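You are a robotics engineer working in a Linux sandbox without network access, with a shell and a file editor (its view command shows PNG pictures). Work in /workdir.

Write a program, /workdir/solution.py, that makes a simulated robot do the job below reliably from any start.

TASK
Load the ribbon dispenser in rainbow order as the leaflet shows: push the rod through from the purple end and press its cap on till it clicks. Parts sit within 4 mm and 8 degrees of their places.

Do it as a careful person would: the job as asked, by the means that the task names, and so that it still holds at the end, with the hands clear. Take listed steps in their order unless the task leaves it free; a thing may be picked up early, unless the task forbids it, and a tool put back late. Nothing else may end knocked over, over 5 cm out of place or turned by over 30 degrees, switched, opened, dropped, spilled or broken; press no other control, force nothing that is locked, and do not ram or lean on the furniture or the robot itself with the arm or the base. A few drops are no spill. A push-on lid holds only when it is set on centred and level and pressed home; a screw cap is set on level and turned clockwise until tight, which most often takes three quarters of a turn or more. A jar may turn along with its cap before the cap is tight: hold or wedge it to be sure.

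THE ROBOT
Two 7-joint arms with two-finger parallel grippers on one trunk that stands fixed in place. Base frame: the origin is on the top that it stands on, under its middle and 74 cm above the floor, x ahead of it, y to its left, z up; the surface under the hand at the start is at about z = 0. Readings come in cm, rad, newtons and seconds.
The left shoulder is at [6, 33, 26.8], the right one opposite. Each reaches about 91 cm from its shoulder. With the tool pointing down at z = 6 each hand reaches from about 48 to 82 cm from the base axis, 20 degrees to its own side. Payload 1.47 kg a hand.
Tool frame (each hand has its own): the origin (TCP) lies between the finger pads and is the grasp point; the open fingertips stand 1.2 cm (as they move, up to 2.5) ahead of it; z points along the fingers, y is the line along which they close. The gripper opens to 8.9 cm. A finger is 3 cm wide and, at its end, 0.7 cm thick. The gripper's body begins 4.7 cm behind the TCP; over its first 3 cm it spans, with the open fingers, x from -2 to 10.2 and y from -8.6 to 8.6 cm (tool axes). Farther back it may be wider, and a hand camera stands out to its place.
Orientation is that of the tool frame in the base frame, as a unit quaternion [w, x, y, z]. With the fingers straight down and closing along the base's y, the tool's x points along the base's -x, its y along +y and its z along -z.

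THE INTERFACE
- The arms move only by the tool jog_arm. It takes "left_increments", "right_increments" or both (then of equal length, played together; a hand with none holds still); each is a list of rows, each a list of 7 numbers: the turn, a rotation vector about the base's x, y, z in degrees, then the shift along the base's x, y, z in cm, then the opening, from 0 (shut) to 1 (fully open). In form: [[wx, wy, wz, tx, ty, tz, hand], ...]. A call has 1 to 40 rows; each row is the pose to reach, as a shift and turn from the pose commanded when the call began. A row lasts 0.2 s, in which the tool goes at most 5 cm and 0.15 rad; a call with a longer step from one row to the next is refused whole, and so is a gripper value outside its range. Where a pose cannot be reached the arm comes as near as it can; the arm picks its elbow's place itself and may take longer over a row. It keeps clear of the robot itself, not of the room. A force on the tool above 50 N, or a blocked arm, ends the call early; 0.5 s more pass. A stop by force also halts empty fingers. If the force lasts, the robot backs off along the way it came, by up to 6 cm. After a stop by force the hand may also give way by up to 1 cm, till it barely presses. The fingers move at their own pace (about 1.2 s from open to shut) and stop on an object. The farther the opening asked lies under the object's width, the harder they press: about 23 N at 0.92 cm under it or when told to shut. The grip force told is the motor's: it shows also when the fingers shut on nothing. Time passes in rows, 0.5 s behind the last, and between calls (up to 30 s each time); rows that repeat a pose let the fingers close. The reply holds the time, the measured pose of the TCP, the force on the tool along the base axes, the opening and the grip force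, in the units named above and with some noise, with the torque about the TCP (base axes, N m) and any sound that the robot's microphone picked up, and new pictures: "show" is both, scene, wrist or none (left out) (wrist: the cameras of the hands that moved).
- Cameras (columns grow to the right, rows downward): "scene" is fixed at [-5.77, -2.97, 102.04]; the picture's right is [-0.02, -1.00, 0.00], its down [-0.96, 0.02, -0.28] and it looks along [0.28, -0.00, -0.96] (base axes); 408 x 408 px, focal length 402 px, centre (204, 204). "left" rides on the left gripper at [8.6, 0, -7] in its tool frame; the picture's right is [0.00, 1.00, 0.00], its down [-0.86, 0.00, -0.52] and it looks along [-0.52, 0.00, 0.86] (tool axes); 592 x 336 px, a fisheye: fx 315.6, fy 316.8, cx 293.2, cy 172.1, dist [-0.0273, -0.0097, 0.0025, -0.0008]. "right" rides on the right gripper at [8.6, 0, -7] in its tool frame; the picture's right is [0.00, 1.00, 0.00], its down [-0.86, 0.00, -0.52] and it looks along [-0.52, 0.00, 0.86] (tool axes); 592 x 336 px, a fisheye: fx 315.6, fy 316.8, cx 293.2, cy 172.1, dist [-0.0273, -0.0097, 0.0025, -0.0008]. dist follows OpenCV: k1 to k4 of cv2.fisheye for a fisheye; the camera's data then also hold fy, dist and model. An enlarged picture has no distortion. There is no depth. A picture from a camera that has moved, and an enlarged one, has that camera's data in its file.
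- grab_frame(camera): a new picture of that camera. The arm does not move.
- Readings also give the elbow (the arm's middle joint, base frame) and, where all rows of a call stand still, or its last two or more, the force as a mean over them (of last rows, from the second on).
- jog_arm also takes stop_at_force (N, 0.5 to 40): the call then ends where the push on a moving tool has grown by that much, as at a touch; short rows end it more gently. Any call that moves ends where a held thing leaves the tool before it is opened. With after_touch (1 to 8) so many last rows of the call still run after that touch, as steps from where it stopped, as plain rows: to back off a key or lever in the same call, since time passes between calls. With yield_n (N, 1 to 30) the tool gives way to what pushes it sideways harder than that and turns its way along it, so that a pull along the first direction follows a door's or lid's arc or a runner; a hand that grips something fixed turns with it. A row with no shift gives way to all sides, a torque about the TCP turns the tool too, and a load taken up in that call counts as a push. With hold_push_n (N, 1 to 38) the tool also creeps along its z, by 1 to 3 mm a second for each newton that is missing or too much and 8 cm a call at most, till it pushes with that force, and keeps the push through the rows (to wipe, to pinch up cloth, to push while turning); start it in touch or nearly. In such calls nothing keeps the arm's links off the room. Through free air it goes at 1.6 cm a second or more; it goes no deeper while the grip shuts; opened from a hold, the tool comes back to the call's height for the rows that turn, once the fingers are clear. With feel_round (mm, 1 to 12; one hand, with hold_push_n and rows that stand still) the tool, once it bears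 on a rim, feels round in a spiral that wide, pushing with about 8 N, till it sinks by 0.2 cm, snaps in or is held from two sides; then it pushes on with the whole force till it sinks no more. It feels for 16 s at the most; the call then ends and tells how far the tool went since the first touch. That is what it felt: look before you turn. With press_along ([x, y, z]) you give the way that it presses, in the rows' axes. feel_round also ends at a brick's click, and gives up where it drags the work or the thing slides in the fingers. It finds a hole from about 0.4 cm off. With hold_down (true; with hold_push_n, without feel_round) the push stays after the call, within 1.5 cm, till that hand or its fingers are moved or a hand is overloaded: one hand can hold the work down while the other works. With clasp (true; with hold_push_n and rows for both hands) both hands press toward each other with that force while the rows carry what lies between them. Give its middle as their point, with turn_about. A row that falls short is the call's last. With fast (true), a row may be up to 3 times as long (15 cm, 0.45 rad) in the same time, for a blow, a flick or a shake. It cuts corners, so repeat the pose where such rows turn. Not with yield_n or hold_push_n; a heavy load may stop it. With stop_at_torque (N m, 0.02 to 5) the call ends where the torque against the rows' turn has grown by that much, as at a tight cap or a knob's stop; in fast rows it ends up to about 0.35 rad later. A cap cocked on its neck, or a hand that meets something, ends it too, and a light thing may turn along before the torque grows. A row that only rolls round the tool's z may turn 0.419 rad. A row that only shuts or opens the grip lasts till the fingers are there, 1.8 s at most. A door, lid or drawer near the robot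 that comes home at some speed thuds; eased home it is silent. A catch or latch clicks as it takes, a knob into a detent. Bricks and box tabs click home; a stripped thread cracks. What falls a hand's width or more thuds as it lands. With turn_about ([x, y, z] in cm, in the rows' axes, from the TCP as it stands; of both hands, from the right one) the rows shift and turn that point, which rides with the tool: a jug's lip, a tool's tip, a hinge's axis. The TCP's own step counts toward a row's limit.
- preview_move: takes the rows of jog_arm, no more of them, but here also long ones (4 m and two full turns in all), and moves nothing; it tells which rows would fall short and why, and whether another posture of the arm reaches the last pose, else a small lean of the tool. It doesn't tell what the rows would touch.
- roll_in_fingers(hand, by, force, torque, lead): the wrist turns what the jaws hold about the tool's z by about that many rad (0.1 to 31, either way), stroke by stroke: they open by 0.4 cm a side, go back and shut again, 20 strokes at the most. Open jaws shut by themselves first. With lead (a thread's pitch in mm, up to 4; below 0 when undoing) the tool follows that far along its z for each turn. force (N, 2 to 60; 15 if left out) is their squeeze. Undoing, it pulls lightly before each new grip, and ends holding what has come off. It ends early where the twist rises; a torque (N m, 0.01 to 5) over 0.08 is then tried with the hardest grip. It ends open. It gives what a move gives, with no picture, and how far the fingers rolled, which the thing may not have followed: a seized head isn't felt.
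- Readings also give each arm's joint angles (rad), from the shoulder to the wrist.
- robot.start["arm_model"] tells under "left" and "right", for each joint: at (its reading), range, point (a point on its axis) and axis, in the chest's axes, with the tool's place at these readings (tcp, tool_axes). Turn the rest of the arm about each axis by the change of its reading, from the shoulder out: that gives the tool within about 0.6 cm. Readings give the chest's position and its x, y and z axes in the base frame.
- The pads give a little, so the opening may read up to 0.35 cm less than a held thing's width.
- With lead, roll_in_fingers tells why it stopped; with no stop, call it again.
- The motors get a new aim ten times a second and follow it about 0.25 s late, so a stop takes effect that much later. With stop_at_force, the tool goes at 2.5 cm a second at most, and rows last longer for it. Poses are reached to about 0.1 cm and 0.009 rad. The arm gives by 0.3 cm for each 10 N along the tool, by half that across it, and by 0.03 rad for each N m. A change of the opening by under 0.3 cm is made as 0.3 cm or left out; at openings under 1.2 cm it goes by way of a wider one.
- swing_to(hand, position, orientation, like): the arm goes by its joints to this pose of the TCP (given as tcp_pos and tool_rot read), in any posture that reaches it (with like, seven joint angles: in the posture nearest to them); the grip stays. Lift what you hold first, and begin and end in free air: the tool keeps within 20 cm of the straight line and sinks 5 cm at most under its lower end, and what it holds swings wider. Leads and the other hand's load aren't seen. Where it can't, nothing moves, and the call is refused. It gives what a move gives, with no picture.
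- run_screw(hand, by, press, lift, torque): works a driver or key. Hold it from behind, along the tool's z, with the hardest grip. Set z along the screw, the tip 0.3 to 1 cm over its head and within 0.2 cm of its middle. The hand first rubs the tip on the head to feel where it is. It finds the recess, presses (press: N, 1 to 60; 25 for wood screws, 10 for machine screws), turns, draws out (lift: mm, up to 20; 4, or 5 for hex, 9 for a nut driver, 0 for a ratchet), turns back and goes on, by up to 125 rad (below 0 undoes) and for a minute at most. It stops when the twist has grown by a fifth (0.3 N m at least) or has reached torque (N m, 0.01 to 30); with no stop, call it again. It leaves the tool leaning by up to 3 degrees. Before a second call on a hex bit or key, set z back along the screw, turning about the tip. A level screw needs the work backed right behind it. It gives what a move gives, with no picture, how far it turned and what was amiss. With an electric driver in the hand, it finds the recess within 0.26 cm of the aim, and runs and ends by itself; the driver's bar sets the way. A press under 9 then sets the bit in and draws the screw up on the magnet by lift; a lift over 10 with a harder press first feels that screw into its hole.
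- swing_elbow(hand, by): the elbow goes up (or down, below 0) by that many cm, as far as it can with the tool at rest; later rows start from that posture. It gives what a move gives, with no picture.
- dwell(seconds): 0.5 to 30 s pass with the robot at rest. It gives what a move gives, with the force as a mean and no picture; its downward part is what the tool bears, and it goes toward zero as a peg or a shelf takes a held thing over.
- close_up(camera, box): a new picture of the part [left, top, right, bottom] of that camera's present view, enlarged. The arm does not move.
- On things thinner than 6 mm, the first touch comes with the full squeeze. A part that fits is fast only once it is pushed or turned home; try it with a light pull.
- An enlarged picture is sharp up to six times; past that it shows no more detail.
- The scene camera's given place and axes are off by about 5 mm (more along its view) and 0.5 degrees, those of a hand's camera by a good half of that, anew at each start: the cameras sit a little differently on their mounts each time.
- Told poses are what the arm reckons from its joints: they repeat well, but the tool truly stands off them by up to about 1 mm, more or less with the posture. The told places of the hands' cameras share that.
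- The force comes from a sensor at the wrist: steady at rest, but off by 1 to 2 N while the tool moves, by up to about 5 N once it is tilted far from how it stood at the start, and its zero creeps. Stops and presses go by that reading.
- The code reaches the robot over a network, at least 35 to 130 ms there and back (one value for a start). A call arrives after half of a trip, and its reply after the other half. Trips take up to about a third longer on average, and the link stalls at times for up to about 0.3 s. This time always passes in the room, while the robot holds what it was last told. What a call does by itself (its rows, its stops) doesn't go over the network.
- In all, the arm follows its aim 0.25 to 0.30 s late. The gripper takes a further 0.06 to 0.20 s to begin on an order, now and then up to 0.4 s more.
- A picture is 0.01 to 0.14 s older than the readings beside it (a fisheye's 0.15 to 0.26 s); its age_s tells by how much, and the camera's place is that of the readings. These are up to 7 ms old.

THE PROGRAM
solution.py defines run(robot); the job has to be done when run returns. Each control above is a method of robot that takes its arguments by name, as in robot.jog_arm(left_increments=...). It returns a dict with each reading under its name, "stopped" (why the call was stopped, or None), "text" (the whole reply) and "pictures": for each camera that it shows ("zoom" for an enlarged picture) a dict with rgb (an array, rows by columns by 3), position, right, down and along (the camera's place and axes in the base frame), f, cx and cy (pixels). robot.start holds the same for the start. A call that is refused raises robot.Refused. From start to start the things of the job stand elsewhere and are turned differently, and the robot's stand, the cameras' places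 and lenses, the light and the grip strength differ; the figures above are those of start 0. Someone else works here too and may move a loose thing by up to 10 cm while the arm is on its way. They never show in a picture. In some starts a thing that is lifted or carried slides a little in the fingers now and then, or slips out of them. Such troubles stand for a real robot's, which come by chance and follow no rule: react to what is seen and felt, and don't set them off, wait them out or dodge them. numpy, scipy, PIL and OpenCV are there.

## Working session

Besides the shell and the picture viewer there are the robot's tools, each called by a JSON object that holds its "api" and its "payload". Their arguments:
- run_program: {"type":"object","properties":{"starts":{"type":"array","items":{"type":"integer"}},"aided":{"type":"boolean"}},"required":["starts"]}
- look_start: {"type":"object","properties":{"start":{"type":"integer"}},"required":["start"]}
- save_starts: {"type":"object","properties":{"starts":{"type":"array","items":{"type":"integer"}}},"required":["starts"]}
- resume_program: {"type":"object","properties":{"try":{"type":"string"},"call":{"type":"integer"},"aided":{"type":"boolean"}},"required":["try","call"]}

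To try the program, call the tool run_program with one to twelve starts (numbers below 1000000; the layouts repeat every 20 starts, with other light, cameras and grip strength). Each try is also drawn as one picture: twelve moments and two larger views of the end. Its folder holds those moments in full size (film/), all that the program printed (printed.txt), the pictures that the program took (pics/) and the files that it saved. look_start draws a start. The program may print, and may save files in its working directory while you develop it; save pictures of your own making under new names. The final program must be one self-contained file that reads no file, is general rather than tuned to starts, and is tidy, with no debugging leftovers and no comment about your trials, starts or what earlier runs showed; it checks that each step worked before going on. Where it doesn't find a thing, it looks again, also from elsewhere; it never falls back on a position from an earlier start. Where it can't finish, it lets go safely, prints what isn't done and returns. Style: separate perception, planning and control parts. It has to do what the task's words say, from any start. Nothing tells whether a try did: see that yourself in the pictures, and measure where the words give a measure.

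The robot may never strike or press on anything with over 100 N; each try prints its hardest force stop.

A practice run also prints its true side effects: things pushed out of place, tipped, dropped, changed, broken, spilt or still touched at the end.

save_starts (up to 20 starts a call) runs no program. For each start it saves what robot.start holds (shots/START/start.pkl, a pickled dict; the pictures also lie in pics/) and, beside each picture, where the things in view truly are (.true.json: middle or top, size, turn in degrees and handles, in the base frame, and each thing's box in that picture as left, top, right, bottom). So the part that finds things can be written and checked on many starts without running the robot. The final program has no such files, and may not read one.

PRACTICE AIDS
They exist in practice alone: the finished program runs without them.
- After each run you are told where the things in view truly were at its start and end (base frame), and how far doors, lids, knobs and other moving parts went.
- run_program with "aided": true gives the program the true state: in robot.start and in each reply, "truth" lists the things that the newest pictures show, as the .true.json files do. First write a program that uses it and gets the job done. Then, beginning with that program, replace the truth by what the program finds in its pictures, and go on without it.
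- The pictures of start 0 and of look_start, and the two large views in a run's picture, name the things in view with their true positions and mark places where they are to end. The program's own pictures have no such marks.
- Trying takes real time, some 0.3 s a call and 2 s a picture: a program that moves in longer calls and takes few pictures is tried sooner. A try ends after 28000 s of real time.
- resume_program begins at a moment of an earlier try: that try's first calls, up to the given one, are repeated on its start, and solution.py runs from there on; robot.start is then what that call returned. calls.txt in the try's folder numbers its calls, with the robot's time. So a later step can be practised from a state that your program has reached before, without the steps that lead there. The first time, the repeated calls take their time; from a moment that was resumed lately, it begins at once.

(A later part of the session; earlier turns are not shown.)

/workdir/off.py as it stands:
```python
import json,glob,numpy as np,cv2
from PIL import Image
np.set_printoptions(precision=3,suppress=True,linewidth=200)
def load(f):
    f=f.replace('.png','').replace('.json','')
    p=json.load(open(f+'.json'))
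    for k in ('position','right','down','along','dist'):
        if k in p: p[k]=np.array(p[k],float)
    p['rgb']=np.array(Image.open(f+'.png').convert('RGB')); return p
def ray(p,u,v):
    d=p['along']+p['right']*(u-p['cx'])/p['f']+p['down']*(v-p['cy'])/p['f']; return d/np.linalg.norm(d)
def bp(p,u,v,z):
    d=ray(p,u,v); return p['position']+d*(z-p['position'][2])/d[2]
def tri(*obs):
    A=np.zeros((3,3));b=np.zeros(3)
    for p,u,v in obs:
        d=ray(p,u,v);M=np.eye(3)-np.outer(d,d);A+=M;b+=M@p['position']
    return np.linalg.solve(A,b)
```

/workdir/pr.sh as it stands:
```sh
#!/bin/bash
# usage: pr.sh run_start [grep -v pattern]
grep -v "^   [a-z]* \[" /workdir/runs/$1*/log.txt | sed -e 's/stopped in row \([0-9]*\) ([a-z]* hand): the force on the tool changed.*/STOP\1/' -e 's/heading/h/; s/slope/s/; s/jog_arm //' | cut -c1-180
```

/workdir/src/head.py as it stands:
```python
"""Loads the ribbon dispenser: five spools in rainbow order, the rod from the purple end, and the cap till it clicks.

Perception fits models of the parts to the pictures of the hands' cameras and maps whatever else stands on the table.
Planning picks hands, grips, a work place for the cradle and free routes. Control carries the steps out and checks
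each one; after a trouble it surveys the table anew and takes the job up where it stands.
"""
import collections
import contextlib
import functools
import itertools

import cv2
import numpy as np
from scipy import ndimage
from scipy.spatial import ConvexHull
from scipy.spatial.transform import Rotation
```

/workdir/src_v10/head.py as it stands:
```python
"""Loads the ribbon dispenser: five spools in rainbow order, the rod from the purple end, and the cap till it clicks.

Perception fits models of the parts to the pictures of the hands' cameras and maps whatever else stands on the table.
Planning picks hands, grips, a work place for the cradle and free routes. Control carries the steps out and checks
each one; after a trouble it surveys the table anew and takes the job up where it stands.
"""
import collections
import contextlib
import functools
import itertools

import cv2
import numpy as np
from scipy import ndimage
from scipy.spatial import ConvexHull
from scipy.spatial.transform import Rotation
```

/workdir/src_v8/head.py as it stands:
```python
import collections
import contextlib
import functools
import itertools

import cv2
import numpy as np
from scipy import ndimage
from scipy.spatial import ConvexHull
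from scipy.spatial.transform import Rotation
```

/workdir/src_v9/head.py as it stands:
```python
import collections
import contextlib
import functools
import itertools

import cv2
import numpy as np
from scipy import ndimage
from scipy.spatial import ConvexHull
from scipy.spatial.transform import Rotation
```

```bash
cd /workdir; ls runs/043_start213; cat runs/043_start213/printed.txt | tail -30; tail -5 runs/043_start213/calls.txt; cat runs/043_start213/log.txt | cut -c1-200
```

```text
calls.txt
film
film.png
log.txt
pics
printed.txt
solution.py
survey032.pkl
28 41.5 s swing_to
29 43.3 s jog_arm
30 43.4 s grab_frame
31 46.1 s swing_to
32 47.1 s jog_arm
#32 cpu9 survey 6
  seated () missing []
   cradle [33.79 -18.90 -0.09] heading -21.9 slope 0.0
   red [34.40 0.13 4.11] heading 106.1 slope 0.3
   orange [29.89 15.04 4.04] heading 106.1 slope 0.5
   yellow [35.90 -4.81 4.05] heading 106.0 slope -0.6
   green [31.40 10.07 4.05] heading 105.3 slope -0.0
   blue [32.89 5.08 4.03] heading 106.7 slope -0.8
   rod [16.88 -6.55 1.92] heading 82.1 slope -1.8
   cap [18.69 17.81 1.05] heading -98.9 slope -0.3
#32 cpu37 place_cradle 
```

```bash
cd /workdir && ./pr.sh 043_start212 | grep -v "^   #" | sed -n 1,400p | cut -c1-150 | awk '/Trouble|survey|seated|approach|lay_down|put_back|OPEN/ || /fit/' | head -230
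```

```text
#32 cpu9 survey 6
  seated () missing []
#32 cpu63 approach cradle left c0.0 -> [42.00 22.00 0.00] h -90.0 s 0.0
  fit000 #36 cradle [34.44 22.24 -0.07] h 173.6 s -0.1 moved [-0.07  0.07 -0.07] sup [0.83]
  fit001 #38 cradle [34.43 22.24 -0.03] h 173.5 s -0.0 moved [ 0.   -0.   -0.03] sup [0.83]
  fit002 #44 cradle [34.44 22.21 8.89] h 173.4 s 0.1 moved [-0.02  0.02  0.01] sup [0.75]
#44 cpu64 lay_down left 
Trouble: the left hand was stopped (left hand): the held thing left the tool; the commanded pose is now the measured one.
#45 cpu65 put_back left
#71 cpu69 survey 6
  seated () missing []
#71 cpu112 approach cradle left c0.0 -> [36.00 22.00 0.00] h -75.0 s 0.0
  fit003 #75 cradle [38.61 21.15 -0.07] h -133.7 s 0.1 moved [ 0.15 -0.02 -0.07] sup [0.68]
  fit004 #75 cradle [38.61 21.15 -0.07] h -133.7 s 0.1 moved [-0.01 -0.02 -0.07] sup [0.68]
  fit005 #75 cradle [38.61 21.15 -0.07] h -133.7 s 0.1 moved [-0.35 -0.02 -0.07] sup [0.68]
  fit006 #75 cradle [38.79 21.34 -0.03] h -133.7 s 0.0 moved [ 0.39 -0.02 -0.03] sup [0.18]
  fit007 #75 cradle [38.61 21.15 -0.07] h -133.7 s 0.1 moved [ 0.15 -0.62 -0.07] sup [0.68]
  fit008 #75 cradle [38.61 21.15 -0.07] h -133.7 s 0.1 moved [ 0.15  0.58 -0.07] sup [0.68]
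  fit009 #77 cradle [38.56 21.20 0.02] h -134.2 s 0.0 moved [-0.   -0.07  0.02] sup [0.]
  fit010 #77 cradle [38.37 20.33 0.16] h -133.4 s 0.0 moved [0.04 0.   0.04] sup [0.07]
  fit011 #77 cradle [38.17 20.85 0.02] h -133.8 s -0.0 moved [ 0.02 -0.1   0.02] sup [0.]
  fit012 #77 cradle [38.91 21.59 -0.02] h -134.0 s 0.0 moved [-0.02 -0.08 -0.02] sup [0.]
  fit013 #77 cradle [38.94 20.79 0.04] h -135.1 s -0.0 moved [ 0.03 -0.11  0.04] sup [0.]
  fit014 #77 cradle [38.21 21.58 -0.05] h -133.3 s 0.0 moved [-0.04  0.01 -0.05] sup [0.]
Trouble: the cradle is not as expected.
#104 cpu122 survey 6
  seated () missing []
#104 cpu175 approach cradle right c0.0 -> [42.00 -30.00 0.00] h 90.0 s 0.0
  fit015 #109 cradle [33.66 23.31 -0.01] h -133.1 s 0.0 moved [ 0.03 -0.03 -0.01] sup [0.58]
  fit016 #109 cradle [33.67 23.31 -0.01] h -133.1 s 0.0 moved [ 0.03 -0.03 -0.01] sup [0.57]
  fit017 #109 cradle [33.66 23.31 -0.01] h -133.1 s 0.0 moved [-0.47 -0.03 -0.01] sup [0.58]
  fit018 #109 cradle [33.67 23.31 -0.01] h -133.1 s 0.0 moved [ 0.53 -0.03 -0.01] sup [0.58]
  fit019 #109 cradle [33.66 23.31 -0.01] h -133.1 s 0.0 moved [ 0.03 -0.63 -0.01] sup [0.58]
  fit020 #109 cradle [33.46 23.50 -0.01] h -133.1 s 0.1 moved [ 0.04  0.28 -0.01] sup [0.33]
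  fit021 #111 cradle [33.67 23.29 0.00] h -133.1 s 0.0 moved [0.01 0.02 0.  ] sup [0.57]
  fit022 #111 cradle [33.67 23.29 0.00] h -133.1 s 0.0 moved [0.01 0.02 0.  ] sup [0.57]
  fit023 #111 cradle [33.35 22.95 0.03] h -133.1 s -0.1 moved [-0.02  0.02  0.03] sup [0.1]
  fit024 #111 cradle [34.01 23.65 0.02] h -133.1 s 0.0 moved [0.01 0.02 0.02] sup [0.09]
  fit025 #111 cradle [34.03 22.94 0.01] h -133.1 s 0.1 moved [ 0.02 -0.08  0.01] sup [0.31]
  fit026 #111 cradle [33.30 23.63 0.01] h -133.1 s 0.1 moved [0.02 0.11 0.01] sup [0.32]
  fit027 #117 cradle [33.71 23.25 8.85] h -133.1 s -0.2 moved [-0.01  0.05 -0.03] sup [0.65]
  fit028 #117 cradle [33.71 23.25 8.85] h -133.0 s -0.2 moved [-0.09  0.05 -0.03] sup [0.65]
  fit029 #117 cradle [33.71 23.25 8.85] h -133.1 s -0.2 moved [-0.01  0.05  0.57] sup [0.65]
  fit030 #117 cradle [33.71 23.25 8.85] h -133.0 s -0.2 moved [-0.01  0.05 -0.62] sup [0.65]
  fit031 #117 cradle [33.45 22.96 8.83] h -133.0 s -0.1 moved [-0.22  0.05 -0.04] sup [0.14]
  fit032 #117 cradle [33.97 23.57 8.74] h -132.5 s 1.6 moved [ 0.18  0.01 -0.13] sup [0.03]
#117 cpu180 lay_down right 
  fit033 #121 cradle [42.01 -30.00 8.91] h 89.9 s 0.0 moved [-0.08  0.02  0.03] sup [0.58]
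  fit034 #121 cradle [42.01 -30.00 8.91] h 89.9 s 0.0 moved [0.01 0.02 0.03] sup [0.57]
  fit035 #121 cradle [42.01 -30.00 8.90] h 89.9 s 0.1 moved [-0.08  0.02  0.63] sup [0.57]
  fit036 #121 cradle [42.01 -30.00 8.91] h 89.9 s 0.0 moved [-0.07  0.02 -0.57] sup [0.58]
  fit037 #121 cradle [42.01 -29.38 8.93] h 89.9 s -0.2 moved [-0.05  0.01  0.05] sup [0.09]
  fit038 #121 cradle [42.01 -30.22 8.87] h 89.7 s 0.7 moved [0.3  0.02 0.  ] sup [0.1]
  fit039 #126 cradle [42.03 -29.91 -0.01] h 89.8 s -0.0 moved [ 0.09 -0.03 -0.01] sup [0.56]
  fit040 #126 cradle [42.03 -29.91 -0.01] h 89.8 s -0.0 moved [ 0.01 -0.03 -0.01] sup [0.56]
  fit041 #126 cradle [42.03 -29.91 -0.01] h 89.8 s -0.0 moved [-0.41 -0.03 -0.01] sup [0.56]
  fit042 #126 cradle [42.03 -29.91 -0.02] h 89.8 s 0.0 moved [ 0.59 -0.03 -0.02] sup [0.53]
  fit043 #126 cradle [41.79 -29.96 -0.05] h 91.7 s 0.0 moved [ 0.04 -0.39 -0.05] sup [0.22]
  fit044 #126 cradle [42.53 -29.91 -0.01] h 89.8 s 0.0 moved [ 0.09  0.07 -0.01] sup [0.32]
#126 cpu185 approach red right c0.0 -> [42.00 -35.11 4.19] h 89.8 s -0.0
  fit045 #130 red [32.69 -10.88 4.23] h 90.3 s -0.0 moved [ 0.01 -0.02  0.29] sup [0.77]
  fit046 #132 red [32.65 -10.88 4.22] h 90.3 s -0.0 moved [ 0.01  0.04 -0.01] sup [0.75]
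  fit047 #138 red [32.55 -10.89 11.19] h 90.2 s 0.1 moved [ 0.02  0.12 -0.06] sup [0.75]
  fit048 #141 cradle [42.01 -29.89 -0.02] h 89.8 s -0.0 moved [ 0.01  0.02 -0.02] sup [0.52]
  fit049 #141 cradle [42.01 -29.90 -0.03] h 89.8 s -0.0 moved [0.01 0.02 0.09] sup [0.52]
  fit050 #141 cradle [42.01 -29.89 -0.02] h 89.8 s -0.1 moved [-0.48  0.02 -0.02] sup [0.52]
  fit051 #141 cradle [42.01 -29.91 -0.03] h 89.8 s 0.0 moved [ 0.5   0.02 -0.03] sup [0.45]
  fit052 #141 cradle [41.73 -29.90 -0.03] h 89.8 s -0.0 moved [ 0.01 -0.3  -0.03] sup [0.31]
  fit053 #141 cradle [42.78 -29.90 -0.02] h 89.7 s -0.0 moved [ 0.01 -0.16 -0.02] sup [0.29]
  fit054 #143 red [41.96 -34.70 10.60] h 89.8 s 3.2 moved [ 0.02 -0.02  0.23] sup [0.75]
  fit055 #144 cradle [42.00 -29.88 -0.01] h 89.8 s 0.1 moved [ 0.01  0.01 -0.01] sup [0.74]
  fit056 #151 cradle [42.02 -29.92 -0.03] h 89.7 s 0.1 moved [-0.03 -0.02 -0.03] sup [0.73]
  fit057 #152 red [42.01 -35.03 4.22] h 89.8 s 0.0 moved [ 0.09 -0.01  0.05] sup [0.87]
#152 cpu193 approach blue right c0.0 -> [42.05 -24.72 4.18] h 89.7 s 0.1
  fit058 #156 blue [32.62 -5.69 4.22] h 90.2 s -0.0 moved [-0.04  0.04  0.26] sup [0.73]
  fit059 #158 blue [32.61 -5.63 4.23] h 90.2 s 0.0 moved [0.07 0.01 0.01] sup [0.72]
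  fit060 #164 blue [32.48 -5.64 11.22] h 90.2 s 0.1 moved [-0.05  0.08 -0.01] sup [0.82]
  fit061 #167 cradle [42.03 -29.90 0.01] h 89.8 s -0.1 moved [ 0.02 -0.    0.01] sup [0.59]
  fit062 #167 cradle [42.03 -29.90 0.01] h 89.8 s -0.1 moved [ 0.02 -0.    0.01] sup [0.6]
  fit063 #167 cradle [42.03 -29.90 0.01] h 89.8 s -0.1 moved [-0.48 -0.    0.01] sup [0.59]
  fit064 #167 cradle [42.03 -29.91 -0.00] h 89.8 s 0.0 moved [ 0.51 -0.   -0.  ] sup [0.56]
  fit065 #167 cradle [41.75 -29.91 -0.01] h 89.9 s -0.1 moved [ 0.01 -0.32 -0.01] sup [0.39]
  fit066 #167 cradle [42.81 -29.91 -0.01] h 89.8 s -0.1 moved [ 0.01 -0.18 -0.01] sup [0.37]
  fit067 #169 blue [42.05 -25.08 10.38] h 89.7 s 0.1 moved [0.   0.   0.01] sup [0.83]
  fit068 #170 cradle [42.03 -29.91 -0.00] h 89.8 s 0.0 moved [-0.01 -0.01 -0.  ] sup [0.71]
  fit069 #177 cradle [42.03 -29.90 -0.01] h 89.8 s 0.1 moved [ 0.01  0.   -0.01] sup [0.79]
  fit070 #178 blue [42.05 -24.75 4.24] h 89.8 s 0.2 moved [-0.04  0.    0.05] sup [0.78]
#178 cpu201 approach orange right c0.0 -> [42.02 -32.51 4.18] h 89.8 s 0.1
  fit071 #182 orange [32.50 4.74 4.20] h 90.2 s -0.0 moved [0.02 0.12 0.24] sup [0.72]
  fit072 #184 orange [32.56 4.74 4.21] h 90.2 s -0.0 moved [ 0.   -0.06  0.01] sup [0.71]
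  fit073 #190 orange [32.47 4.71 11.31] h 90.2 s 0.2 moved [-0.01  0.11 -0.01] sup [0.74]
  fit074 #193 cradle [42.03 -29.90 -0.02] h 89.8 s 0.5 moved [-0.    0.   -0.02] sup [0.57]
  fit075 #193 cradle [42.03 -29.89 0.02] h 89.8 s 0.5 moved [ 0.01  0.   -0.1 ] sup [0.58]
  fit076 #193 cradle [41.95 -29.66 0.22] h 88.5 s -0.1 moved [-0.26  0.09  0.22] sup [0.17]
  fit077 #193 cradle [42.03 -29.92 -0.02] h 89.8 s 0.4 moved [ 0.48  0.   -0.02] sup [0.56]
  fit078 #193 cradle [41.79 -29.89 0.17] h 89.5 s 0.1 moved [ 0.   -0.36  0.17] sup [0.38]
  fit079 #193 cradle [42.53 -29.98 -0.08] h 91.9 s -0.1 moved [-0.08  0.1  -0.08] sup [0.38]
  fit080 #195 orange [41.99 -32.59 10.42] h 89.8 s 0.5 moved [-0.02 -0.05 -0.01] sup [0.74]
  fit081 #196 cradle [42.02 -29.91 0.00] h 89.8 s 0.1 moved [-0.03  0.01  0.  ] sup [0.56]
  fit082 #196 cradle [42.02 -29.98 -0.03] h 89.8 s 0.1 moved [-0.02  0.   -0.03] sup [0.7]
  fit083 #203 cradle [42.02 -29.95 -0.09] h 89.8 s 0.2 moved [ 0.03  0.01 -0.09] sup [0.76]
  fit084 #204 orange [42.00 -32.56 4.21] h 89.8 s 0.0 moved [0.01 0.01 0.11] sup [0.82]
#204 cpu209 approach green right c0.0 -> [42.02 -27.37 4.12] h 89.8 s 0.2
  fit085 #208 green [32.51 -0.49 4.23] h 90.3 s 0.0 moved [-0.02  0.12  0.26] sup [0.75]
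  fit086 #210 green [32.52 -0.47 4.22] h 90.3 s -0.0 moved [ 0.01 -0.02 -0.  ] sup [0.72]
  fit087 #216 green [32.46 -0.53 11.60] h 90.3 s -0.5 moved [-0.05  0.1   0.36] sup [0.81]
  fit088 #219 cradle [42.04 -29.94 -0.01] h 89.8 s 0.3 moved [ 0.01 -0.02 -0.01] sup [0.57]
  fit089 #219 cradle [42.04 -29.92 -0.01] h 89.8 s 0.4 moved [ 0.03 -0.02 -0.01] sup [0.58]
  fit090 #219 cradle [42.04 -29.92 -0.02] h 89.9 s -0.1 moved [-0.46 -0.02 -0.02] sup [0.52]
  fit091 #219 cradle [42.04 -29.96 0.01] h 89.8 s 0.1 moved [ 0.49 -0.02  0.01] sup [0.57]
  fit092 #219 cradle [41.80 -29.92 0.07] h 89.0 s 0.3 moved [ 0.04 -0.38  0.07] sup [0.4]
  fit093 #219 cradle [42.55 -30.00 -0.10] h 92.0 s -0.1 moved [-0.05  0.07 -0.1 ] sup [0.41]
  fit094 #221 green [42.04 -27.35 10.41] h 89.9 s 0.5 moved [-0.02 -0.03 -0.02] sup [0.81]
  fit095 #222 cradle [42.02 -29.93 -0.01] h 89.9 s 0.1 moved [-0.01  0.01 -0.01] sup [0.63]
  fit096 #222 cradle [42.02 -29.90 0.03] h 89.8 s 0.4 moved [ 0.02  0.01 -0.09] sup [0.66]
  fit097 #222 cradle [42.02 -29.52 -0.00] h 89.9 s -0.1 moved [-0.09  0.01 -0.  ] sup [0.19]
  fit098 #222 cradle [42.02 -30.44 -0.01] h 89.9 s -0.0 moved [-0.02  0.01 -0.01] sup [0.13]
  fit099 #222 cradle [41.52 -29.92 0.00] h 89.9 s 0.0 moved [ 0.   -0.08  0.  ] sup [0.29]
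  fit100 #222 cradle [42.53 -29.92 0.00] h 90.4 s 0.1 moved [0.  0.1 0. ] sup [0.34]
  fit101 #229 cradle [42.04 -29.88 0.02] h 89.8 s 0.5 moved [ 0.02 -0.02  0.02] sup [0.68]
  fit102 #229 cradle [42.04 -29.86 0.03] h 89.8 s 0.5 moved [ 0.04 -0.02  0.03] sup [0.69]
  fit103 #229 cradle [42.04 -29.49 0.07] h 89.8 s -0.1 moved [-0.09 -0.02  0.07] sup [0.21]
  fit104 #229 cradle [42.03 -30.38 -0.10] h 89.7 s 0.3 moved [ 0.02 -0.01 -0.1 ] sup [0.23]
  fit105 #229 cradle [41.52 -29.89 -0.01] h 89.3 s 0.1 moved [ 0.01 -0.1  -0.01] sup [0.26]
  fit106 #229 cradle [42.52 -29.90 0.00] h 90.7 s 0.0 moved [0.01 0.1  0.  ] sup [0.3]
  fit107 #230 green [42.03 -27.27 4.23] h 89.8 s 0.1 moved [ 0.03  0.01 -0.02] sup [0.75]
#230 cpu221 approach yellow right c0.0 -> [42.04 -29.90 4.23] h 89.8 s 0.5
  fit108 #234 yellow [32.55 -16.04 4.22] h 90.4 s -0.1 moved [0.02 0.19 0.35] sup [0.73]
  fit109 #236 yellow [32.54 -16.06 4.21] h 90.4 s -0.0 moved [-0.02  0.01 -0.01] sup [0.71]
  fit110 #242 yellow [32.45 -16.07 11.03] h 90.5 s 0.1 moved [ 0.04  0.1  -0.02] sup [0.8]
  fit111 #245 cradle [42.02 -29.93 -0.03] h 89.9 s 0.0 moved [-0.07  0.02 -0.03] sup [0.59]
  fit112 #245 cradle [42.02 -29.93 -0.03] h 89.9 s 0.1 moved [ 0.02  0.02 -0.03] sup [0.58]
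  fit113 #245 cradle [42.02 -29.89 0.00] h 89.9 s -0.0 moved [-0.53  0.02  0.  ] sup [0.54]
  fit114 #245 cradle [42.02 -29.94 -0.05] h 89.9 s 0.2 moved [ 0.42  0.02 -0.05] sup [0.59]
  fit115 #245 cradle [42.02 -29.93 -0.03] h 89.9 s 0.0 moved [-0.07 -0.58 -0.03] sup [0.58]
  fit116 #245 cradle [42.35 -29.99 -0.07] h 91.1 s 0.0 moved [-0.12  0.29 -0.07] sup [0.4]
  fit117 #247 yellow [41.97 -30.02 10.39] h 89.7 s 0.3 moved [-0.04 -0.02  0.04] sup [0.8]
  fit118 #248 cradle [42.03 -29.93 0.00] h 89.9 s -0.1 moved [ 0.01 -0.01  0.  ] sup [0.59]
  fit119 #248 cradle [42.03 -29.93 -0.02] h 89.9 s -0.0 moved [ 0.01 -0.01 -0.02] sup [0.58]
  fit120 #248 cradle [42.04 -29.50 0.04] h 89.9 s -0.0 moved [-0.06 -0.02  0.04] sup [0.2]
  fit121 #248 cradle [42.03 -30.38 0.03] h 89.9 s 0.0 moved [ 0.06 -0.01  0.03] sup [0.16]
  fit122 #248 cradle [41.44 -29.93 0.02] h 89.8 s -0.1 moved [ 0.01 -0.02  0.02] sup [0.29]
  fit123 #248 cradle [42.62 -29.91 0.04] h 90.5 s 0.1 moved [0.03 0.   0.04] sup [0.3]
  fit124 #255 cradle [42.04 -29.93 -0.05] h 89.8 s 0.0 moved [ 0.   -0.01 -0.05] sup [0.66]
  fit125 #255 cradle [42.04 -29.92 -0.04] h 89.8 s 0.0 moved [ 0.01 -0.01 -0.04] sup [0.65]
  fit126 #255 cradle [42.04 -29.51 0.10] h 89.7 s -0.3 moved [-0.08 -0.01  0.1 ] sup [0.23]
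  fit127 #255 cradle [42.04 -30.37 -0.02] h 89.8 s 0.2 moved [ 0.06 -0.01 -0.02] sup [0.22]
  fit128 #255 cradle [41.66 -29.91 -0.00] h 90.0 s -0.0 moved [ 0.02 -0.23 -0.  ] sup [0.3]
  fit129 #255 cradle [42.47 -29.92 -0.01] h 89.8 s 0.0 moved [ 0.01  0.16 -0.01] sup [0.32]
  fit130 #256 yellow [42.03 -29.92 4.21] h 89.8 s 0.0 moved [0.01 0.01 0.06] sup [0.77]
#256 cpu236 approach rod left c0.0 -> [42.13 -4.03 4.16] h -90.2 s -0.0
  fit131 #262 rod [21.94 -14.24 1.94] h 83.7 s 0.1 moved [-0.06 -0.29  0.31] sup [0.9]
  fit132 #264 rod [21.96 -14.26 1.97] h 83.6 s 0.0 moved [-0.02 -0.02  0.03] sup [0.91]
  fit133 #270 rod [22.04 -14.25 10.61] h 83.3 s -3.2 moved [ 0.03 -0.07 -0.09] sup [0.58]
  fit134 #270 rod [22.04 -14.25 10.61] h 83.3 s -3.2 moved [ 0.45  0.08 -0.51] sup [0.6]
  fit135 #270 rod [22.04 -14.24 10.60] h 83.3 s -3.2 moved [ 0.04 -0.07  0.51] sup [0.59]
  fit136 #270 rod [22.04 -14.25 10.61] h 83.3 s -3.2 moved [ 0.03 -0.07 -0.68] sup [0.58]
  fit137 #270 rod [22.04 -14.25 10.61] h 83.3 s -3.2 moved [ 0.63 -0.07 -0.08] sup [0.6]
  fit138 #270 rod [22.04 -14.25 10.60] h 83.3 s -3.2 moved [-0.56 -0.07 -0.09] sup [0.6]
  fit139 #273 rod [42.21 -4.11 10.63] h -90.0 s -2.5 moved [ 0.11  0.05 -0.04] sup [0.8]
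Trouble: the rod has slid in the fingers.
#273 cpu240 put_back left
#273 cpu240 lay_down left 
  fit140 #276 rod [21.95 -14.33 10.41] h 84.0 s -8.9 moved [-0.05 -0.02 -0.2 ] sup [0.36]
  fit141 #276 rod [22.01 -13.84 9.96] h 84.0 s -5.7 moved [-0.05 -0.03 -0.04] sup [0.28]
  fit142 #276 rod [21.95 -14.33 10.41] h 84.0 s -8.9 moved [-0.11 -0.02  0.4 ] sup [0.36]
  fit143 #276 rod [21.95 -14.34 10.41] h 84.0 s -8.9 moved [ 0.   -0.02 -0.79] sup [0.33]
  fit144 #276 rod [21.95 -14.33 10.41] h 84.0 s -8.9 moved [ 0.54 -0.02 -0.14] sup [0.34]
  fit145 #276 rod [21.95 -14.33 10.41] h 84.0 s -8.9 moved [-0.65 -0.03 -0.26] sup [0.36]
  fit146 #281 rod [22.02 -14.33 1.95] h 83.6 s 0.0 moved [-0.06 -0.06 -0.03] sup [0.93]
#307 cpu248 survey 6
  seated ('yellow', 'green', 'blue') missing []
Trouble: no hand can take the red.
#331 cpu290 survey 6
  seated ('red', 'yellow', 'green', 'blue') missing []
#331 cpu335 approach cradle right c0.5 -> [42.00 22.00 0.00] h -90.0 s 0.0
  fit147 #335 cradle [42.01 -29.91 -0.01] h 89.8 s 0.2 moved [ 0.01  0.11 -0.01] sup [0.73]
  fit148 #337 cradle [42.00 -29.92 -0.01] h 89.8 s 0.1 moved [-0.    0.01 -0.01] sup [0.74]
  fit149 #343 cradle [41.89 -29.75 8.91] h 89.8 s 0.5 moved [0.12 0.05 0.05] sup [0.51]
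  fit150 #343 cradle [41.87 -29.76 8.93] h 89.8 s 0.3 moved [ 0.03 -0.07 -0.01] sup [0.51]
  fit151 #343 cradle [41.89 -29.80 8.63] h 89.8 s 1.2 moved [0.07 0.05 0.38] sup [0.42]
  fit152 #343 cradle [41.89 -29.78 8.91] h 89.7 s 0.2 moved [ 0.09  0.05 -0.54] sup [0.53]
  fit153 #343 cradle [41.89 -29.76 8.91] h 89.8 s 0.4 moved [-0.49  0.05  0.06] sup [0.51]
  fit154 #343 cradle [41.88 -29.84 8.91] h 89.9 s 0.1 moved [0.64 0.06 0.06] sup [0.51]
#343 cpu340 lay_down right 
  fit155 #347 cradle [41.94 21.95 8.82] h -89.9 s 0.3 moved [ 0.05 -0.05 -0.08] sup [0.54]
  fit156 #347 cradle [41.94 21.95 8.82] h -89.9 s 0.3 moved [ 0.05 -0.05  0.01] sup [0.54]
  fit157 #347 cradle [41.94 21.95 8.81] h -89.9 s 0.3 moved [ 0.05 -0.06  0.51] sup [0.55]
  fit158 #347 cradle [41.94 21.95 8.82] h -89.9 s 0.2 moved [ 0.05 -0.05 -0.68] sup [0.54]
  fit159 #347 cradle [41.94 21.86 8.81] h -90.0 s 0.7 moved [-0.46 -0.05 -0.09] sup [0.44]
  fit160 #347 cradle [41.95 22.00 8.80] h -90.2 s 0.3 moved [ 0.6  -0.04 -0.11] sup [0.5]
  fit161 #352 cradle [42.00 22.03 -0.01] h -90.0 s 0.3 moved [-0.03  0.   -0.01] sup [0.77]
#352 cpu344 approach orange right c0.0 -> [42.00 24.65 4.18] h -90.0 s 0.3
  fit162 #357 orange [42.83 -32.27 2.66] h -92.1 s -0.7 moved [-0.01  0.03 -0.04] sup [0.]
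  fit163 #357 orange [42.34 -31.57 2.66] h -90.2 s -0.4 moved [0.05 0.02 0.04] sup [0.]
  fit164 #357 orange [42.74 -32.90 2.79] h -90.2 s -0.3 moved [ 0.12 -0.04  0.09] sup [0.]
  fit165 #357 orange [42.83 -31.83 2.82] h -91.5 s 0.1 moved [0.05 0.03 0.12] sup [0.]
  fit166 #357 orange [43.42 -32.27 2.67] h -92.7 s -0.8 moved [-0.02  0.03 -0.03] sup [0.]
  fit167 #357 orange [42.25 -32.36 2.84] h -90.4 s -0.1 moved [0.09 0.06 0.14] sup [0.]
  fit168 #357 orange [42.86 -31.99 2.61] h -92.5 s -7.1 moved [-0.04  0.05 -0.11] sup [0.]
  fit169 #357 orange [42.73 -32.50 2.73] h -89.3 s 6.4 moved [-0.01 -0.06  0.02] sup [0.]
  fit170 #357 orange [42.78 -31.88 2.97] h -90.2 s -14.6 moved [ 0.04 -0.02  0.22] sup [0.]
  fit171 #357 orange [42.69 -32.70 2.72] h -90.1 s 13.5 moved [-0.08 -0.09 -0.02] sup [0.]
Trouble: the orange is not as expected.
#383 cpu351 survey 6
  seated ('orange', 'yellow', 'green', 'blue') missing []
Trouble: no hand can take the red.
#407 cpu425 survey 6
  seated ('red', 'orange', 'yellow', 'green', 'blue') missing []
#407 cpu499 approach cradle left c0.0 -> [32.00 20.00 0.00] h -135.0 s 0.0
  fit172 #411 cradle [42.01 21.99 -0.01] h -90.2 s 0.1 moved [ 0.12  0.11 -0.01] sup [0.76]
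  fit173 #413 cradle [41.98 21.99 -0.03] h -90.2 s 0.0 moved [-0.   -0.04 -0.03] sup [0.75]
  fit174 #419 cradle [42.03 22.01 8.86] h -90.1 s 0.8 moved [ 0.04  0.05 -0.04] sup [0.62]
  fit175 #419 cradle [42.03 22.02 8.86] h -90.1 s 0.8 moved [ 0.11  0.05 -0.04] sup [0.63]
  fit176 #419 cradle [42.04 22.06 8.87] h -90.2 s 0.2 moved [-0.01  0.06  0.58] sup [0.64]
  fit177 #419 cradle [42.03 22.02 8.86] h -90.1 s 0.8 moved [ 0.04  0.05 -0.64] sup [0.63]
  fit178 #419 cradle [42.04 21.74 9.23] h -90.1 s -3.2 moved [-0.29  0.06  0.34] sup [0.16]
  fit179 #419 cradle [42.03 22.02 8.86] h -90.1 s 0.8 moved [ 0.63  0.05 -0.04] sup [0.64]
#419 cpu504 lay_down left 
  fit180 #422 cradle [31.96 19.95 8.55] h -134.9 s 0.5 moved [ 0.02 -0.   -0.35] sup [0.6]
  fit181 #422 cradle [31.96 19.95 8.55] h -134.9 s 0.5 moved [ 0.1  -0.   -0.01] sup [0.61]
  fit182 #422 cradle [31.96 19.95 8.55] h -134.9 s 0.5 moved [ 0.02 -0.    0.25] sup [0.6]
  fit183 #422 cradle [31.96 19.95 8.56] h -134.9 s 0.5 moved [ 0.01 -0.01 -0.95] sup [0.6]
  fit184 #422 cradle [31.96 19.95 8.55] h -134.9 s 0.5 moved [-0.58 -0.01 -0.35] sup [0.6]
  fit185 #422 cradle [32.23 20.19 8.43] h -135.2 s -0.1 moved [ 0.26  0.01 -0.48] sup [0.28]
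  fit186 #427 cradle [32.00 20.04 -0.03] h -134.9 s 0.2 moved [-0.03 -0.02 -0.03] sup [0.74]
#427 cpu509 approach rod right c0.0 -> [13.74 1.70 4.28] h 45.1 s -0.2
  fit187 #433 rod [21.98 -14.31 1.98] h 83.9 s -0.0 moved [-0.06 -0.23  0.3 ] sup [0.86]
  fit188 #435 rod [22.01 -14.29 1.99] h 83.9 s -0.0 moved [ 0.02 -0.02  0.01] sup [0.88]
  fit189 #441 rod [21.99 -14.27 10.76] h 83.8 s -0.2 moved [ 0.   -0.   -0.02] sup [0.76]
```

```bash
cd /workdir && free -m; nproc; (dmesg 2>/dev/null | tail -5); for s in 233 201 235 215 216; do grep -E "place_cradle|approach cradle|survey [0-9]" runs/043_start$s/log.txt | cut -c1-110; echo; done; cat dev.py
```

```text
               total        used        free      shared  buff/cache   available
Mem:            3984         393        3232          13         603        3591
Swap:              0           0           0
2
#32 cpu10 survey 6
#32 cpu37 place_cradle 
#32 cpu216 approach cradle right c0.0 -> [32.00 -21.00 0.00] heading 135.0 slope 0.0

#32 cpu9 survey 6
#32 cpu38 place_cradle 
#32 cpu207 approach cradle right c0.0 -> [32.00 -20.00 0.00] heading 135.0 slope 0.0
#276 cpu299 survey 6
#276 cpu329 place_cradle 
#325 cpu339 survey 6
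#325 cpu367 place_cradle 
#325 cpu461 approach cradle right c0.0 -> [28.00 -24.00 0.00] heading 127.5 slope 0.0

#32 cpu10 survey 6
#32 cpu38 place_cradle 
#32 cpu225 approach cradle right c0.0 -> [32.00 -21.00 0.00] heading 135.0 slope 0.0
#239 cpu303 survey 6
#239 cpu334 place_cradle 

#32 cpu9 survey 6
#32 cpu39 place_cradle 
#32 cpu62 approach cradle right c0.0 -> [28.00 -24.00 0.00] heading 90.0 slope 0.0
#69 cpu70 survey 6
#69 cpu91 place_cradle 
#69 cpu132 approach cradle right c0.0 -> [28.00 -24.00 0.00] heading 90.0 slope 0.0

#32 cpu9 survey 6
#32 cpu37 place_cradle 
#32 cpu62 approach cradle right c0.0 -> [42.00 -28.00 0.00] heading 105.0 slope 0.0

import glob,re,sys,json,pickle,time
from off import load
SRC=[f for f in ['src/head.py']+sorted(glob.glob('src/?_*.py'))]
for f in SRC: exec(compile(open(f).read(),f,'exec'))
from PIL import Image
np.set_printoptions(precision=3,suppress=True,linewidth=200)
def truth(k):
    T={}
    for f in glob.glob('shots/%d/pics/*.true.json'%k):
        for t in json.load(open(f))['things']:
            if t['name']=='leaflet' and t['centre'][1]<-30: continue
            T[t['name']]=t
    P={}
    for n,t in T.items():
        c=np.array(t['centre']); y=np.radians(t['yaw'])
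        if n=='dispenser cradle': P['cradle']=Pose.level([c[0],c[1],0],y)
        elif 'ribbon spool' in n: P[n.split()[0]]=Pose.level([c[0],c[1],4.22],y+np.pi/2)
        elif n=='wooden rod': P['rod']=Pose.level(c-7.9*np.array([np.cos(y),np.sin(y),0]),y)
        elif n=='purple end cap': P['cap']=Pose.level(c,y+np.pi)
    return P,T
def overlay(view,bodies,scale=1,edges=()):
    im=np.ascontiguousarray(cv2.resize(np.clip(view.rgb*min(3,170/np.percentile(view.rgb,90)),0,255).astype(np.uint8),None,fx=scale,fy=scale,interpolation=cv2.INTER_CUBIC))
    for i,(shape,pose) in enumerate(bodies):
        e=Edges(view,shape,pose,[b for j,b in enumerate(bodies) if j!=i],1,False)
        for p in view.project(pose(e.points)): cv2.circle(im,tuple(np.round((p+0.5)*scale-0.5).astype(int).tolist()),1 if scale>1 else 0,(0,255,255),-1)
    for e in edges:
        for p,w in zip(e.found,e.weight):
            if w>0.2: cv2.circle(im,tuple(np.round((p+0.5)*scale-0.5).astype(int).tolist()),0,(255,0,0),-1)
    return im
def sheet(ims,cols,out='v/m.png'):
    H=max(i.shape[0] for i in ims); W=max(i.shape[1] for i in ims); rows=-(-len(ims)//cols)
    S=np.zeros((rows*H,cols*W,3),np.uint8)
    for k,i in enumerate(ims): S[k//cols*H:k//cols*H+i.shape[0],k%cols*W:k%cols*W+i.shape[1]]=i
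    Image.fromarray(S).save(out)
def rundir(k,runs=('005','006','007')):
    for r in runs:
        g=glob.glob('runs/%s_start%d'%(r,k))
        if g: return g[0]
def survey_files(k):
    d=rundir(k)
    return sorted(glob.glob(d+'/pics/*_left.png'))[1:3+(k>11)]+sorted(glob.glob(d+'/pics/*_right.png'))[1:3+(k>11)]
DEBUG=False; MERIT=[]
def survey_views(k):
    M=pickle.load(open('cal5.pkl','rb')); V=[]; mounts={}
    for f in survey_files(k):
        h='left' if 'left' in f else 'right'; p=load(f)
        if h not in mounts:
            m=mounts[h]=Mount(.2,.004); m.error=M[k,h]
            rgb=p['rgb'].reshape(-1,3)+1.0
            m.balance=(1/np.median(rgb/rgb.mean(1,keepdims=True),0)).astype(np.float32)
        v=View(p,mounts[h]); v.hands=[(hand_shape(8.9),v.told*HAND_CAMERA.inverse)]; V.append(v)
    return V
def err(name,pose,true):
    d=true.inverse(pose.p); a=np.degrees(wrap(pose.yaw-true.yaw))
    if name not in('cradle','rod','cap'): a=(a+90)%180-90
    return '%s %.2f/%.0f'%(name[:3],np.linalg.norm(d),a)
def fitcase(f):
    """views and data of one saved fit"""
    import os
    D=pickle.load(open(f,'rb')); d=os.path.dirname(f)
    calls=[int(l.split()[0]) for l in open(d+'/calls.txt') if 'close_up' in l]; pics=sorted(glob.glob(d+'/pics/*_zoom.png'),key=lambda s:int(os.path.basename(s).split('_')[0]))
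    V=[]; calls=calls[len(calls)-len(pics):]; off=int(os.environ.get('OFF',0))
    for v in D['views']:
        m=Mount(.2,.004); m.error=v['error']; m.balance=v['balance']
        V.append(View(load(pics[v['zoom'] if 'zoom' in v else calls.index(v['call']+off)]),m,[(hand_shape(g),Pose(p,R)) for g,p,R in v['hands']]))
    n=D['name']; D['V']=V; D['shape']=loaded_cradle(D['seated']) if n=='cradle' else SHAPES[n]
    sh=lambda m: loaded_cradle(D['seated']) if m=='cradle' else SHAPES[m]
    D['others']=[(sh(m),Pose(*p)) for m,p in D['loose'].items() if m!=n]+[(sh(m),Pose(p,R)) for m,p,R in D['loads'] if m!=n]
    key={'cradle':'dispenser cradle','rod':'wooden rod','cap':'purple end cap'}.get(n,n+' ribbon spool')
    D['true']=next((np.array(t['centre']) for t in D['truth'] if t['name']==key),None)
    D['pose']=Pose(*D['pose']); D['fit']=Pose(*D['fit'])
    return D
def run_views(d,nums):
    """survey views of a run; mounts from the finger close-ups"""
    d=glob.glob('runs/'+d+'*')[0]; V=[]; mounts={}
    files=sorted(glob.glob(d+'/pics/*.png'),key=lambda s:int(s.split('/')[-1].split('_')[0]))
    for i,f in enumerate(files):
        h=f.split('_')[-1][:-4]
        if h in('left','right') and h not in mounts and i+1<len(files) and 'zoom' in files[i+1]:
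            m=mounts[h]=Mount(.2,.004); rgb=load(f)['rgb'].reshape(-1,3)+1.0
            m.balance=(1/np.median(rgb/rgb.mean(1,keepdims=True),0)).astype(np.float32)
            calibrate(View(load(files[i+1]),m),View(load(f),m).told*HAND_CAMERA.inverse)
    for n in nums:
        f=glob.glob(d+'/pics/%03d_*.png'%n)[0]; v=View(load(f),mounts[f.split('_')[-1][:-4]])
        v.hands=[(hand_shape(8.9),v.told*HAND_CAMERA.inverse)]; V.append(v)
    return V
class FakeRobot:
    def __init__(s,k): s.start=pickle.load(open('shots/%d/start.pkl'%(k%20),'rb'))
def survey_case(run,i=0):
    d=glob.glob('runs/'+run)[0]; f=sorted(glob.glob(d+'/survey*.pkl'),key=lambda s:int(s.split('survey')[-1][:-4]))[i]; D=pickle.load(open(f,'rb'))
    w=World(); w.poses={n:Pose(*p) for n,p in D['poses'].items()}; w.seated=D['seated']; w.clutter=D['clutter'].astype(float); w.ceiling=D['ceiling'].astype(float)
    V=[]
    for v in D['views']:
        m=Mount(.2,.004); m.error=v['error']; m.balance=v['balance']
        V.append(View(v['pic'],m,[(hand_shape(g),Pose(p,R)) for g,p,R in v['hands']]))
    return Rig(FakeRobot(int(d.split('start')[-1]))),w,V
def height_map(w,pts=(),s=3):
    H=w.clutter; im=np.zeros(H.shape+(3,),np.uint8); im[H>0]=(np.clip(H[H>0]/20,0,1)[:,None]*[150,150,150]+[90,70,60])
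    col=dict(cradle=(255,255,255),red=(255,0,0),orange=(255,140,0),yellow=(255,255,0),green=(0,200,0),blue=(60,60,255),rod=(200,150,100),cap=(255,0,255))
    for x,y,r,h in FIXTURES: im[np.linalg.norm(GRID-[x,y,0],axis=-1)<r]=(0,120,120)
    for n,p in w.poses.items():
        for so in w.shape(n).solids: im[footprint(p(so.corners))]=col[n]
    im=cv2.resize(im,None,fx=s,fy=s,interpolation=cv2.INTER_NEAREST)
    for P in pts:
        for c in cells(np.asarray(P)): cv2.circle(im,(int(c[1]*s+1),int(c[0]*s+1)),1,(0,255,255),-1)
    return np.ascontiguousarray(im[::-1,::-1])
```

```bash
cd /workdir && grep -A9 "survey 6" runs/043_start212/log.txt | sed -n 34,90p | cut -c1-120; ls runs/043_start212/survey*; ls -la --time-style=full-iso runs/043_start213 runs/043_start213/pics | head -40; ls -ld --time-style=full-iso runs/043_*
```

```text
#307 cpu248 survey 6
  seated ('yellow', 'green', 'blue') missing []
   cradle [42.11 -29.92 -0.21] heading 89.7 slope -0.1
   red [42.75 -34.92 2.50] heading 89.8 slope 0.3
   orange [42.74 -32.28 2.45] heading 89.1 slope 0.3
   rod [21.78 -14.21 1.67] heading 82.8 slope 0.1
   cap [12.38 -4.93 0.84] heading -63.1 slope 0.3
#307 cpu278 place_cradle 
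#307 cpu278 load_spool red
Trouble: no hand can take the red.
#331 cpu290 survey 6
  seated ('red', 'yellow', 'green', 'blue') missing []
   cradle [42.12 -29.93 -0.18] heading 90.0 slope -0.2
   orange [42.79 -32.28 2.39] heading 88.5 slope 0.6
   rod [21.74 -14.22 1.68] heading 81.7 slope -0.3
   cap [12.35 -4.94 0.80] heading -61.5 slope 0.4
#331 cpu312 place_cradle 
#331 cpu335 approach cradle right c0.5 -> [42.00 22.00 0.00] heading -90.0 slope 0.0
  fit147 #335 cradle [42.01 -29.91 -0.01] heading 89.8 slope 0.2 moved [ 0.01  0.11 -0.01] sup [0.73]
  fit148 #337 cradle [42.00 -29.92 -0.01] heading 89.8 slope 0.1 moved [-0.    0.01 -0.01] sup [0.74]
--
#383 cpu351 survey 6
  seated ('orange', 'yellow', 'green', 'blue') missing []
   cradle [41.93 22.08 -0.24] heading -90.0 slope 0.2
   red [43.07 25.10 1.09] heading -97.8 slope 21.2
   rod [21.77 -14.23 1.69] heading 79.9 slope -0.2
   cap [12.35 -4.96 0.80] heading -62.0 slope 0.8
#383 cpu413 place_cradle 
#383 cpu413 load_spool red
Trouble: no hand can take the red.
#407 cpu425 survey 6
  seated ('red', 'orange', 'yellow', 'green', 'blue') missing []
   cradle [41.91 22.11 -0.22] heading -89.5 slope -0.1
   rod [21.77 -14.21 1.68] heading 81.8 slope -0.3
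   cap [12.36 -4.94 0.82] heading -62.7 slope 0.7
#407 cpu481 place_cradle 
#407 cpu499 approach cradle left c0.0 -> [32.00 20.00 0.00] heading -135.0 slope 0.0
  fit172 #411 cradle [42.01 21.99 -0.01] heading -90.2 slope 0.1 moved [ 0.12  0.11 -0.01] sup [0.76]
  fit173 #413 cradle [41.98 21.99 -0.03] heading -90.2 slope 0.0 moved [-0.   -0.04 -0.03] sup [0.75]
   #415 t884 jog_arm left p[41.96 21.96  3.55] f[ 0.3 -0.2  0. ] gap 7.56  
runs/043_start212/survey032.pkl
runs/043_start212/survey071.pkl
runs/043_start212/survey104.pkl
runs/043_start212/survey307.pkl
runs/043_start212/survey331.pkl
runs/043_start212/survey383.pkl
runs/043_start212/survey407.pkl
runs/043_start213:
total 4824
drwxr-xr-x   4 agent agent    4096 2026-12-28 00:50:16.929502470 +0000 .
drwxr-xr-x 125 agent agent    4096 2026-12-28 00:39:50.641477171 +0000 ..
-rw-r--r--   1 agent agent     601 1970-01-01 00:00:00.000000000 +0000 calls.txt
drwxr-xr-x   2 agent agent    4096 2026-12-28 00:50:16.461502451 +0000 film
-rw-r--r--   1 agent agent  978509 1970-01-01 00:00:00.000000000 +0000 film.png
-rw-r--r--   1 agent agent     481 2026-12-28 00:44:03.841487399 +0000 log.txt
drwxr-xr-x   2 agent agent    4096 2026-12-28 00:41:09.353242735 +0000 pics
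-rw-r--r--   1 agent agent       0 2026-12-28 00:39:43.665243058 +0000 printed.txt
-rw-r--r--   1 agent agent   99948 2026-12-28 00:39:42.396760016 +0000 solution.py
-rw-r--r--   1 agent agent 3833550 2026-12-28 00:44:03.841487399 +0000 survey032.pkl

runs/043_start213/pics:
total 4028
drwxr-xr-x 2 agent agent   4096 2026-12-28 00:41:09.353242735 +0000 .
drwxr-xr-x 4 agent agent   4096 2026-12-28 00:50:16.929502470 +0000 ..
-rw-r--r-- 1 agent agent    269 1970-01-01 00:00:00.000000000 +0000 000_left.json
-rw-r--r-- 1 agent agent 262879 1970-01-01 00:00:00.000000000 +0000 000_left.png
-rw-r--r-- 1 agent agent    273 1970-01-01 00:00:00.000000000 +0000 000_right.json
-rw-r--r-- 1 agent agent 308965 1970-01-01 00:00:00.000000000 +0000 000_right.png
-rw-r--r-- 1 agent agent    195 1970-01-01 00:00:00.000000000 +0000 000_scene.json
-rw-r--r-- 1 agent agent 240656 1970-01-01 00:00:00.000000000 +0000 000_scene.png
-rw-r--r-- 1 agent agent    274 1970-01-01 00:00:00.000000000 +0000 011_left.json
-rw-r--r-- 1 agent agent 255024 1970-01-01 00:00:00.000000000 +0000 011_left.png
-rw-r--r-- 1 agent agent    195 1970-01-01 00:00:00.000000000 +0000 012_zoom.json
-rw-r--r-- 1 agent agent 440252 1970-01-01 00:00:00.000000000 +0000 012_zoom.png
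-rw-r--r-- 1 agent agent    273 1970-01-01 00:00:00.000000000 +0000 013_left.json
-rw-r--r-- 1 agent agent 254980 1970-01-01 00:00:00.000000000 +0000 013_left.png
-rw-r--r-- 1 agent agent    273 1970-01-01 00:00:00.000000000 +0000 016_left.json
-rw-r--r-- 1 agent agent 271035 1970-01-01 00:00:00.000000000 +0000 016_left.png
-rw-r--r-- 1 agent agent    272 1970-01-01 00:00:00.000000000 +0000 020_left.json
-rw-r--r-- 1 agent agent 276204 1970-01-01 00:00:00.000000000 +0000 020_left.png
-rw-r--r-- 1 agent agent    275 1970-01-01 00:00:00.000000000 +0000 027_right.json
-rw-r--r-- 1 agent agent 299544 1970-01-01 00:00:00.000000000 +0000 027_right.png
-rw-r--r-- 1 agent agent    197 1970-01-01 00:00:00.000000000 +0000 028_zoom.json
-rw-r--r-- 1 agent agent 518831 1970-01-01 00:00:00.000000000 +0000 028_zoom.png
-rw-r--r-- 1 agent agent    274 1970-01-01 00:00:00.000000000 +0000 029_right.json
-rw-r--r-- 1 agent agent 296895 1970-01-01 00:00:00.000000000 +0000 029_right.png
-rw-r--r-- 1 agent agent    273 1970-01-01 00:00:00.000000000 +0000 033_right.json
drwxr-xr-x 4 agent agent 20480 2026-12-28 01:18:48.597571613 +0000 runs/043_start201
drwxr-xr-x 4 agent agent 20480 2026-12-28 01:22:19.505580133 +0000 runs/043_start212
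drwxr-xr-x 4 agent agent  4096 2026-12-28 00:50:16.929502470 +0000 runs/043_start213
drwxr-xr-x 4 agent agent 12288 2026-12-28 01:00:46.305527894 +0000 runs/043_start214
drwxr-xr-x 4 agent agent 12288 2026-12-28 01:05:15.633538773 +0000 runs/043_start215
drwxr-xr-x 4 agent agent 12288 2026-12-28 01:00:50.937528081 +0000 runs/043_start216
drwxr-xr-x 4 agent agent 20480 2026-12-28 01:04:59.309538114 +0000 runs/043_start217
drwxr-xr-x 4 agent agent 12288 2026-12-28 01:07:05.385543207 +0000 runs/043_start218
drwxr-xr-x 4 agent agent 12288 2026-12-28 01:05:22.809539063 +0000 runs/043_start219
drwxr-xr-x 4 agent agent 12288 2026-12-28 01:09:14.513548423 +0000 runs/043_start233
drwxr-xr-x 4 agent agent 20480 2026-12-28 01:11:50.581554727 +0000 runs/043_start235
drwxr-xr-x 4 agent agent 12288 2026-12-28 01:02:43.925532645 +0000 runs/043_start236
```

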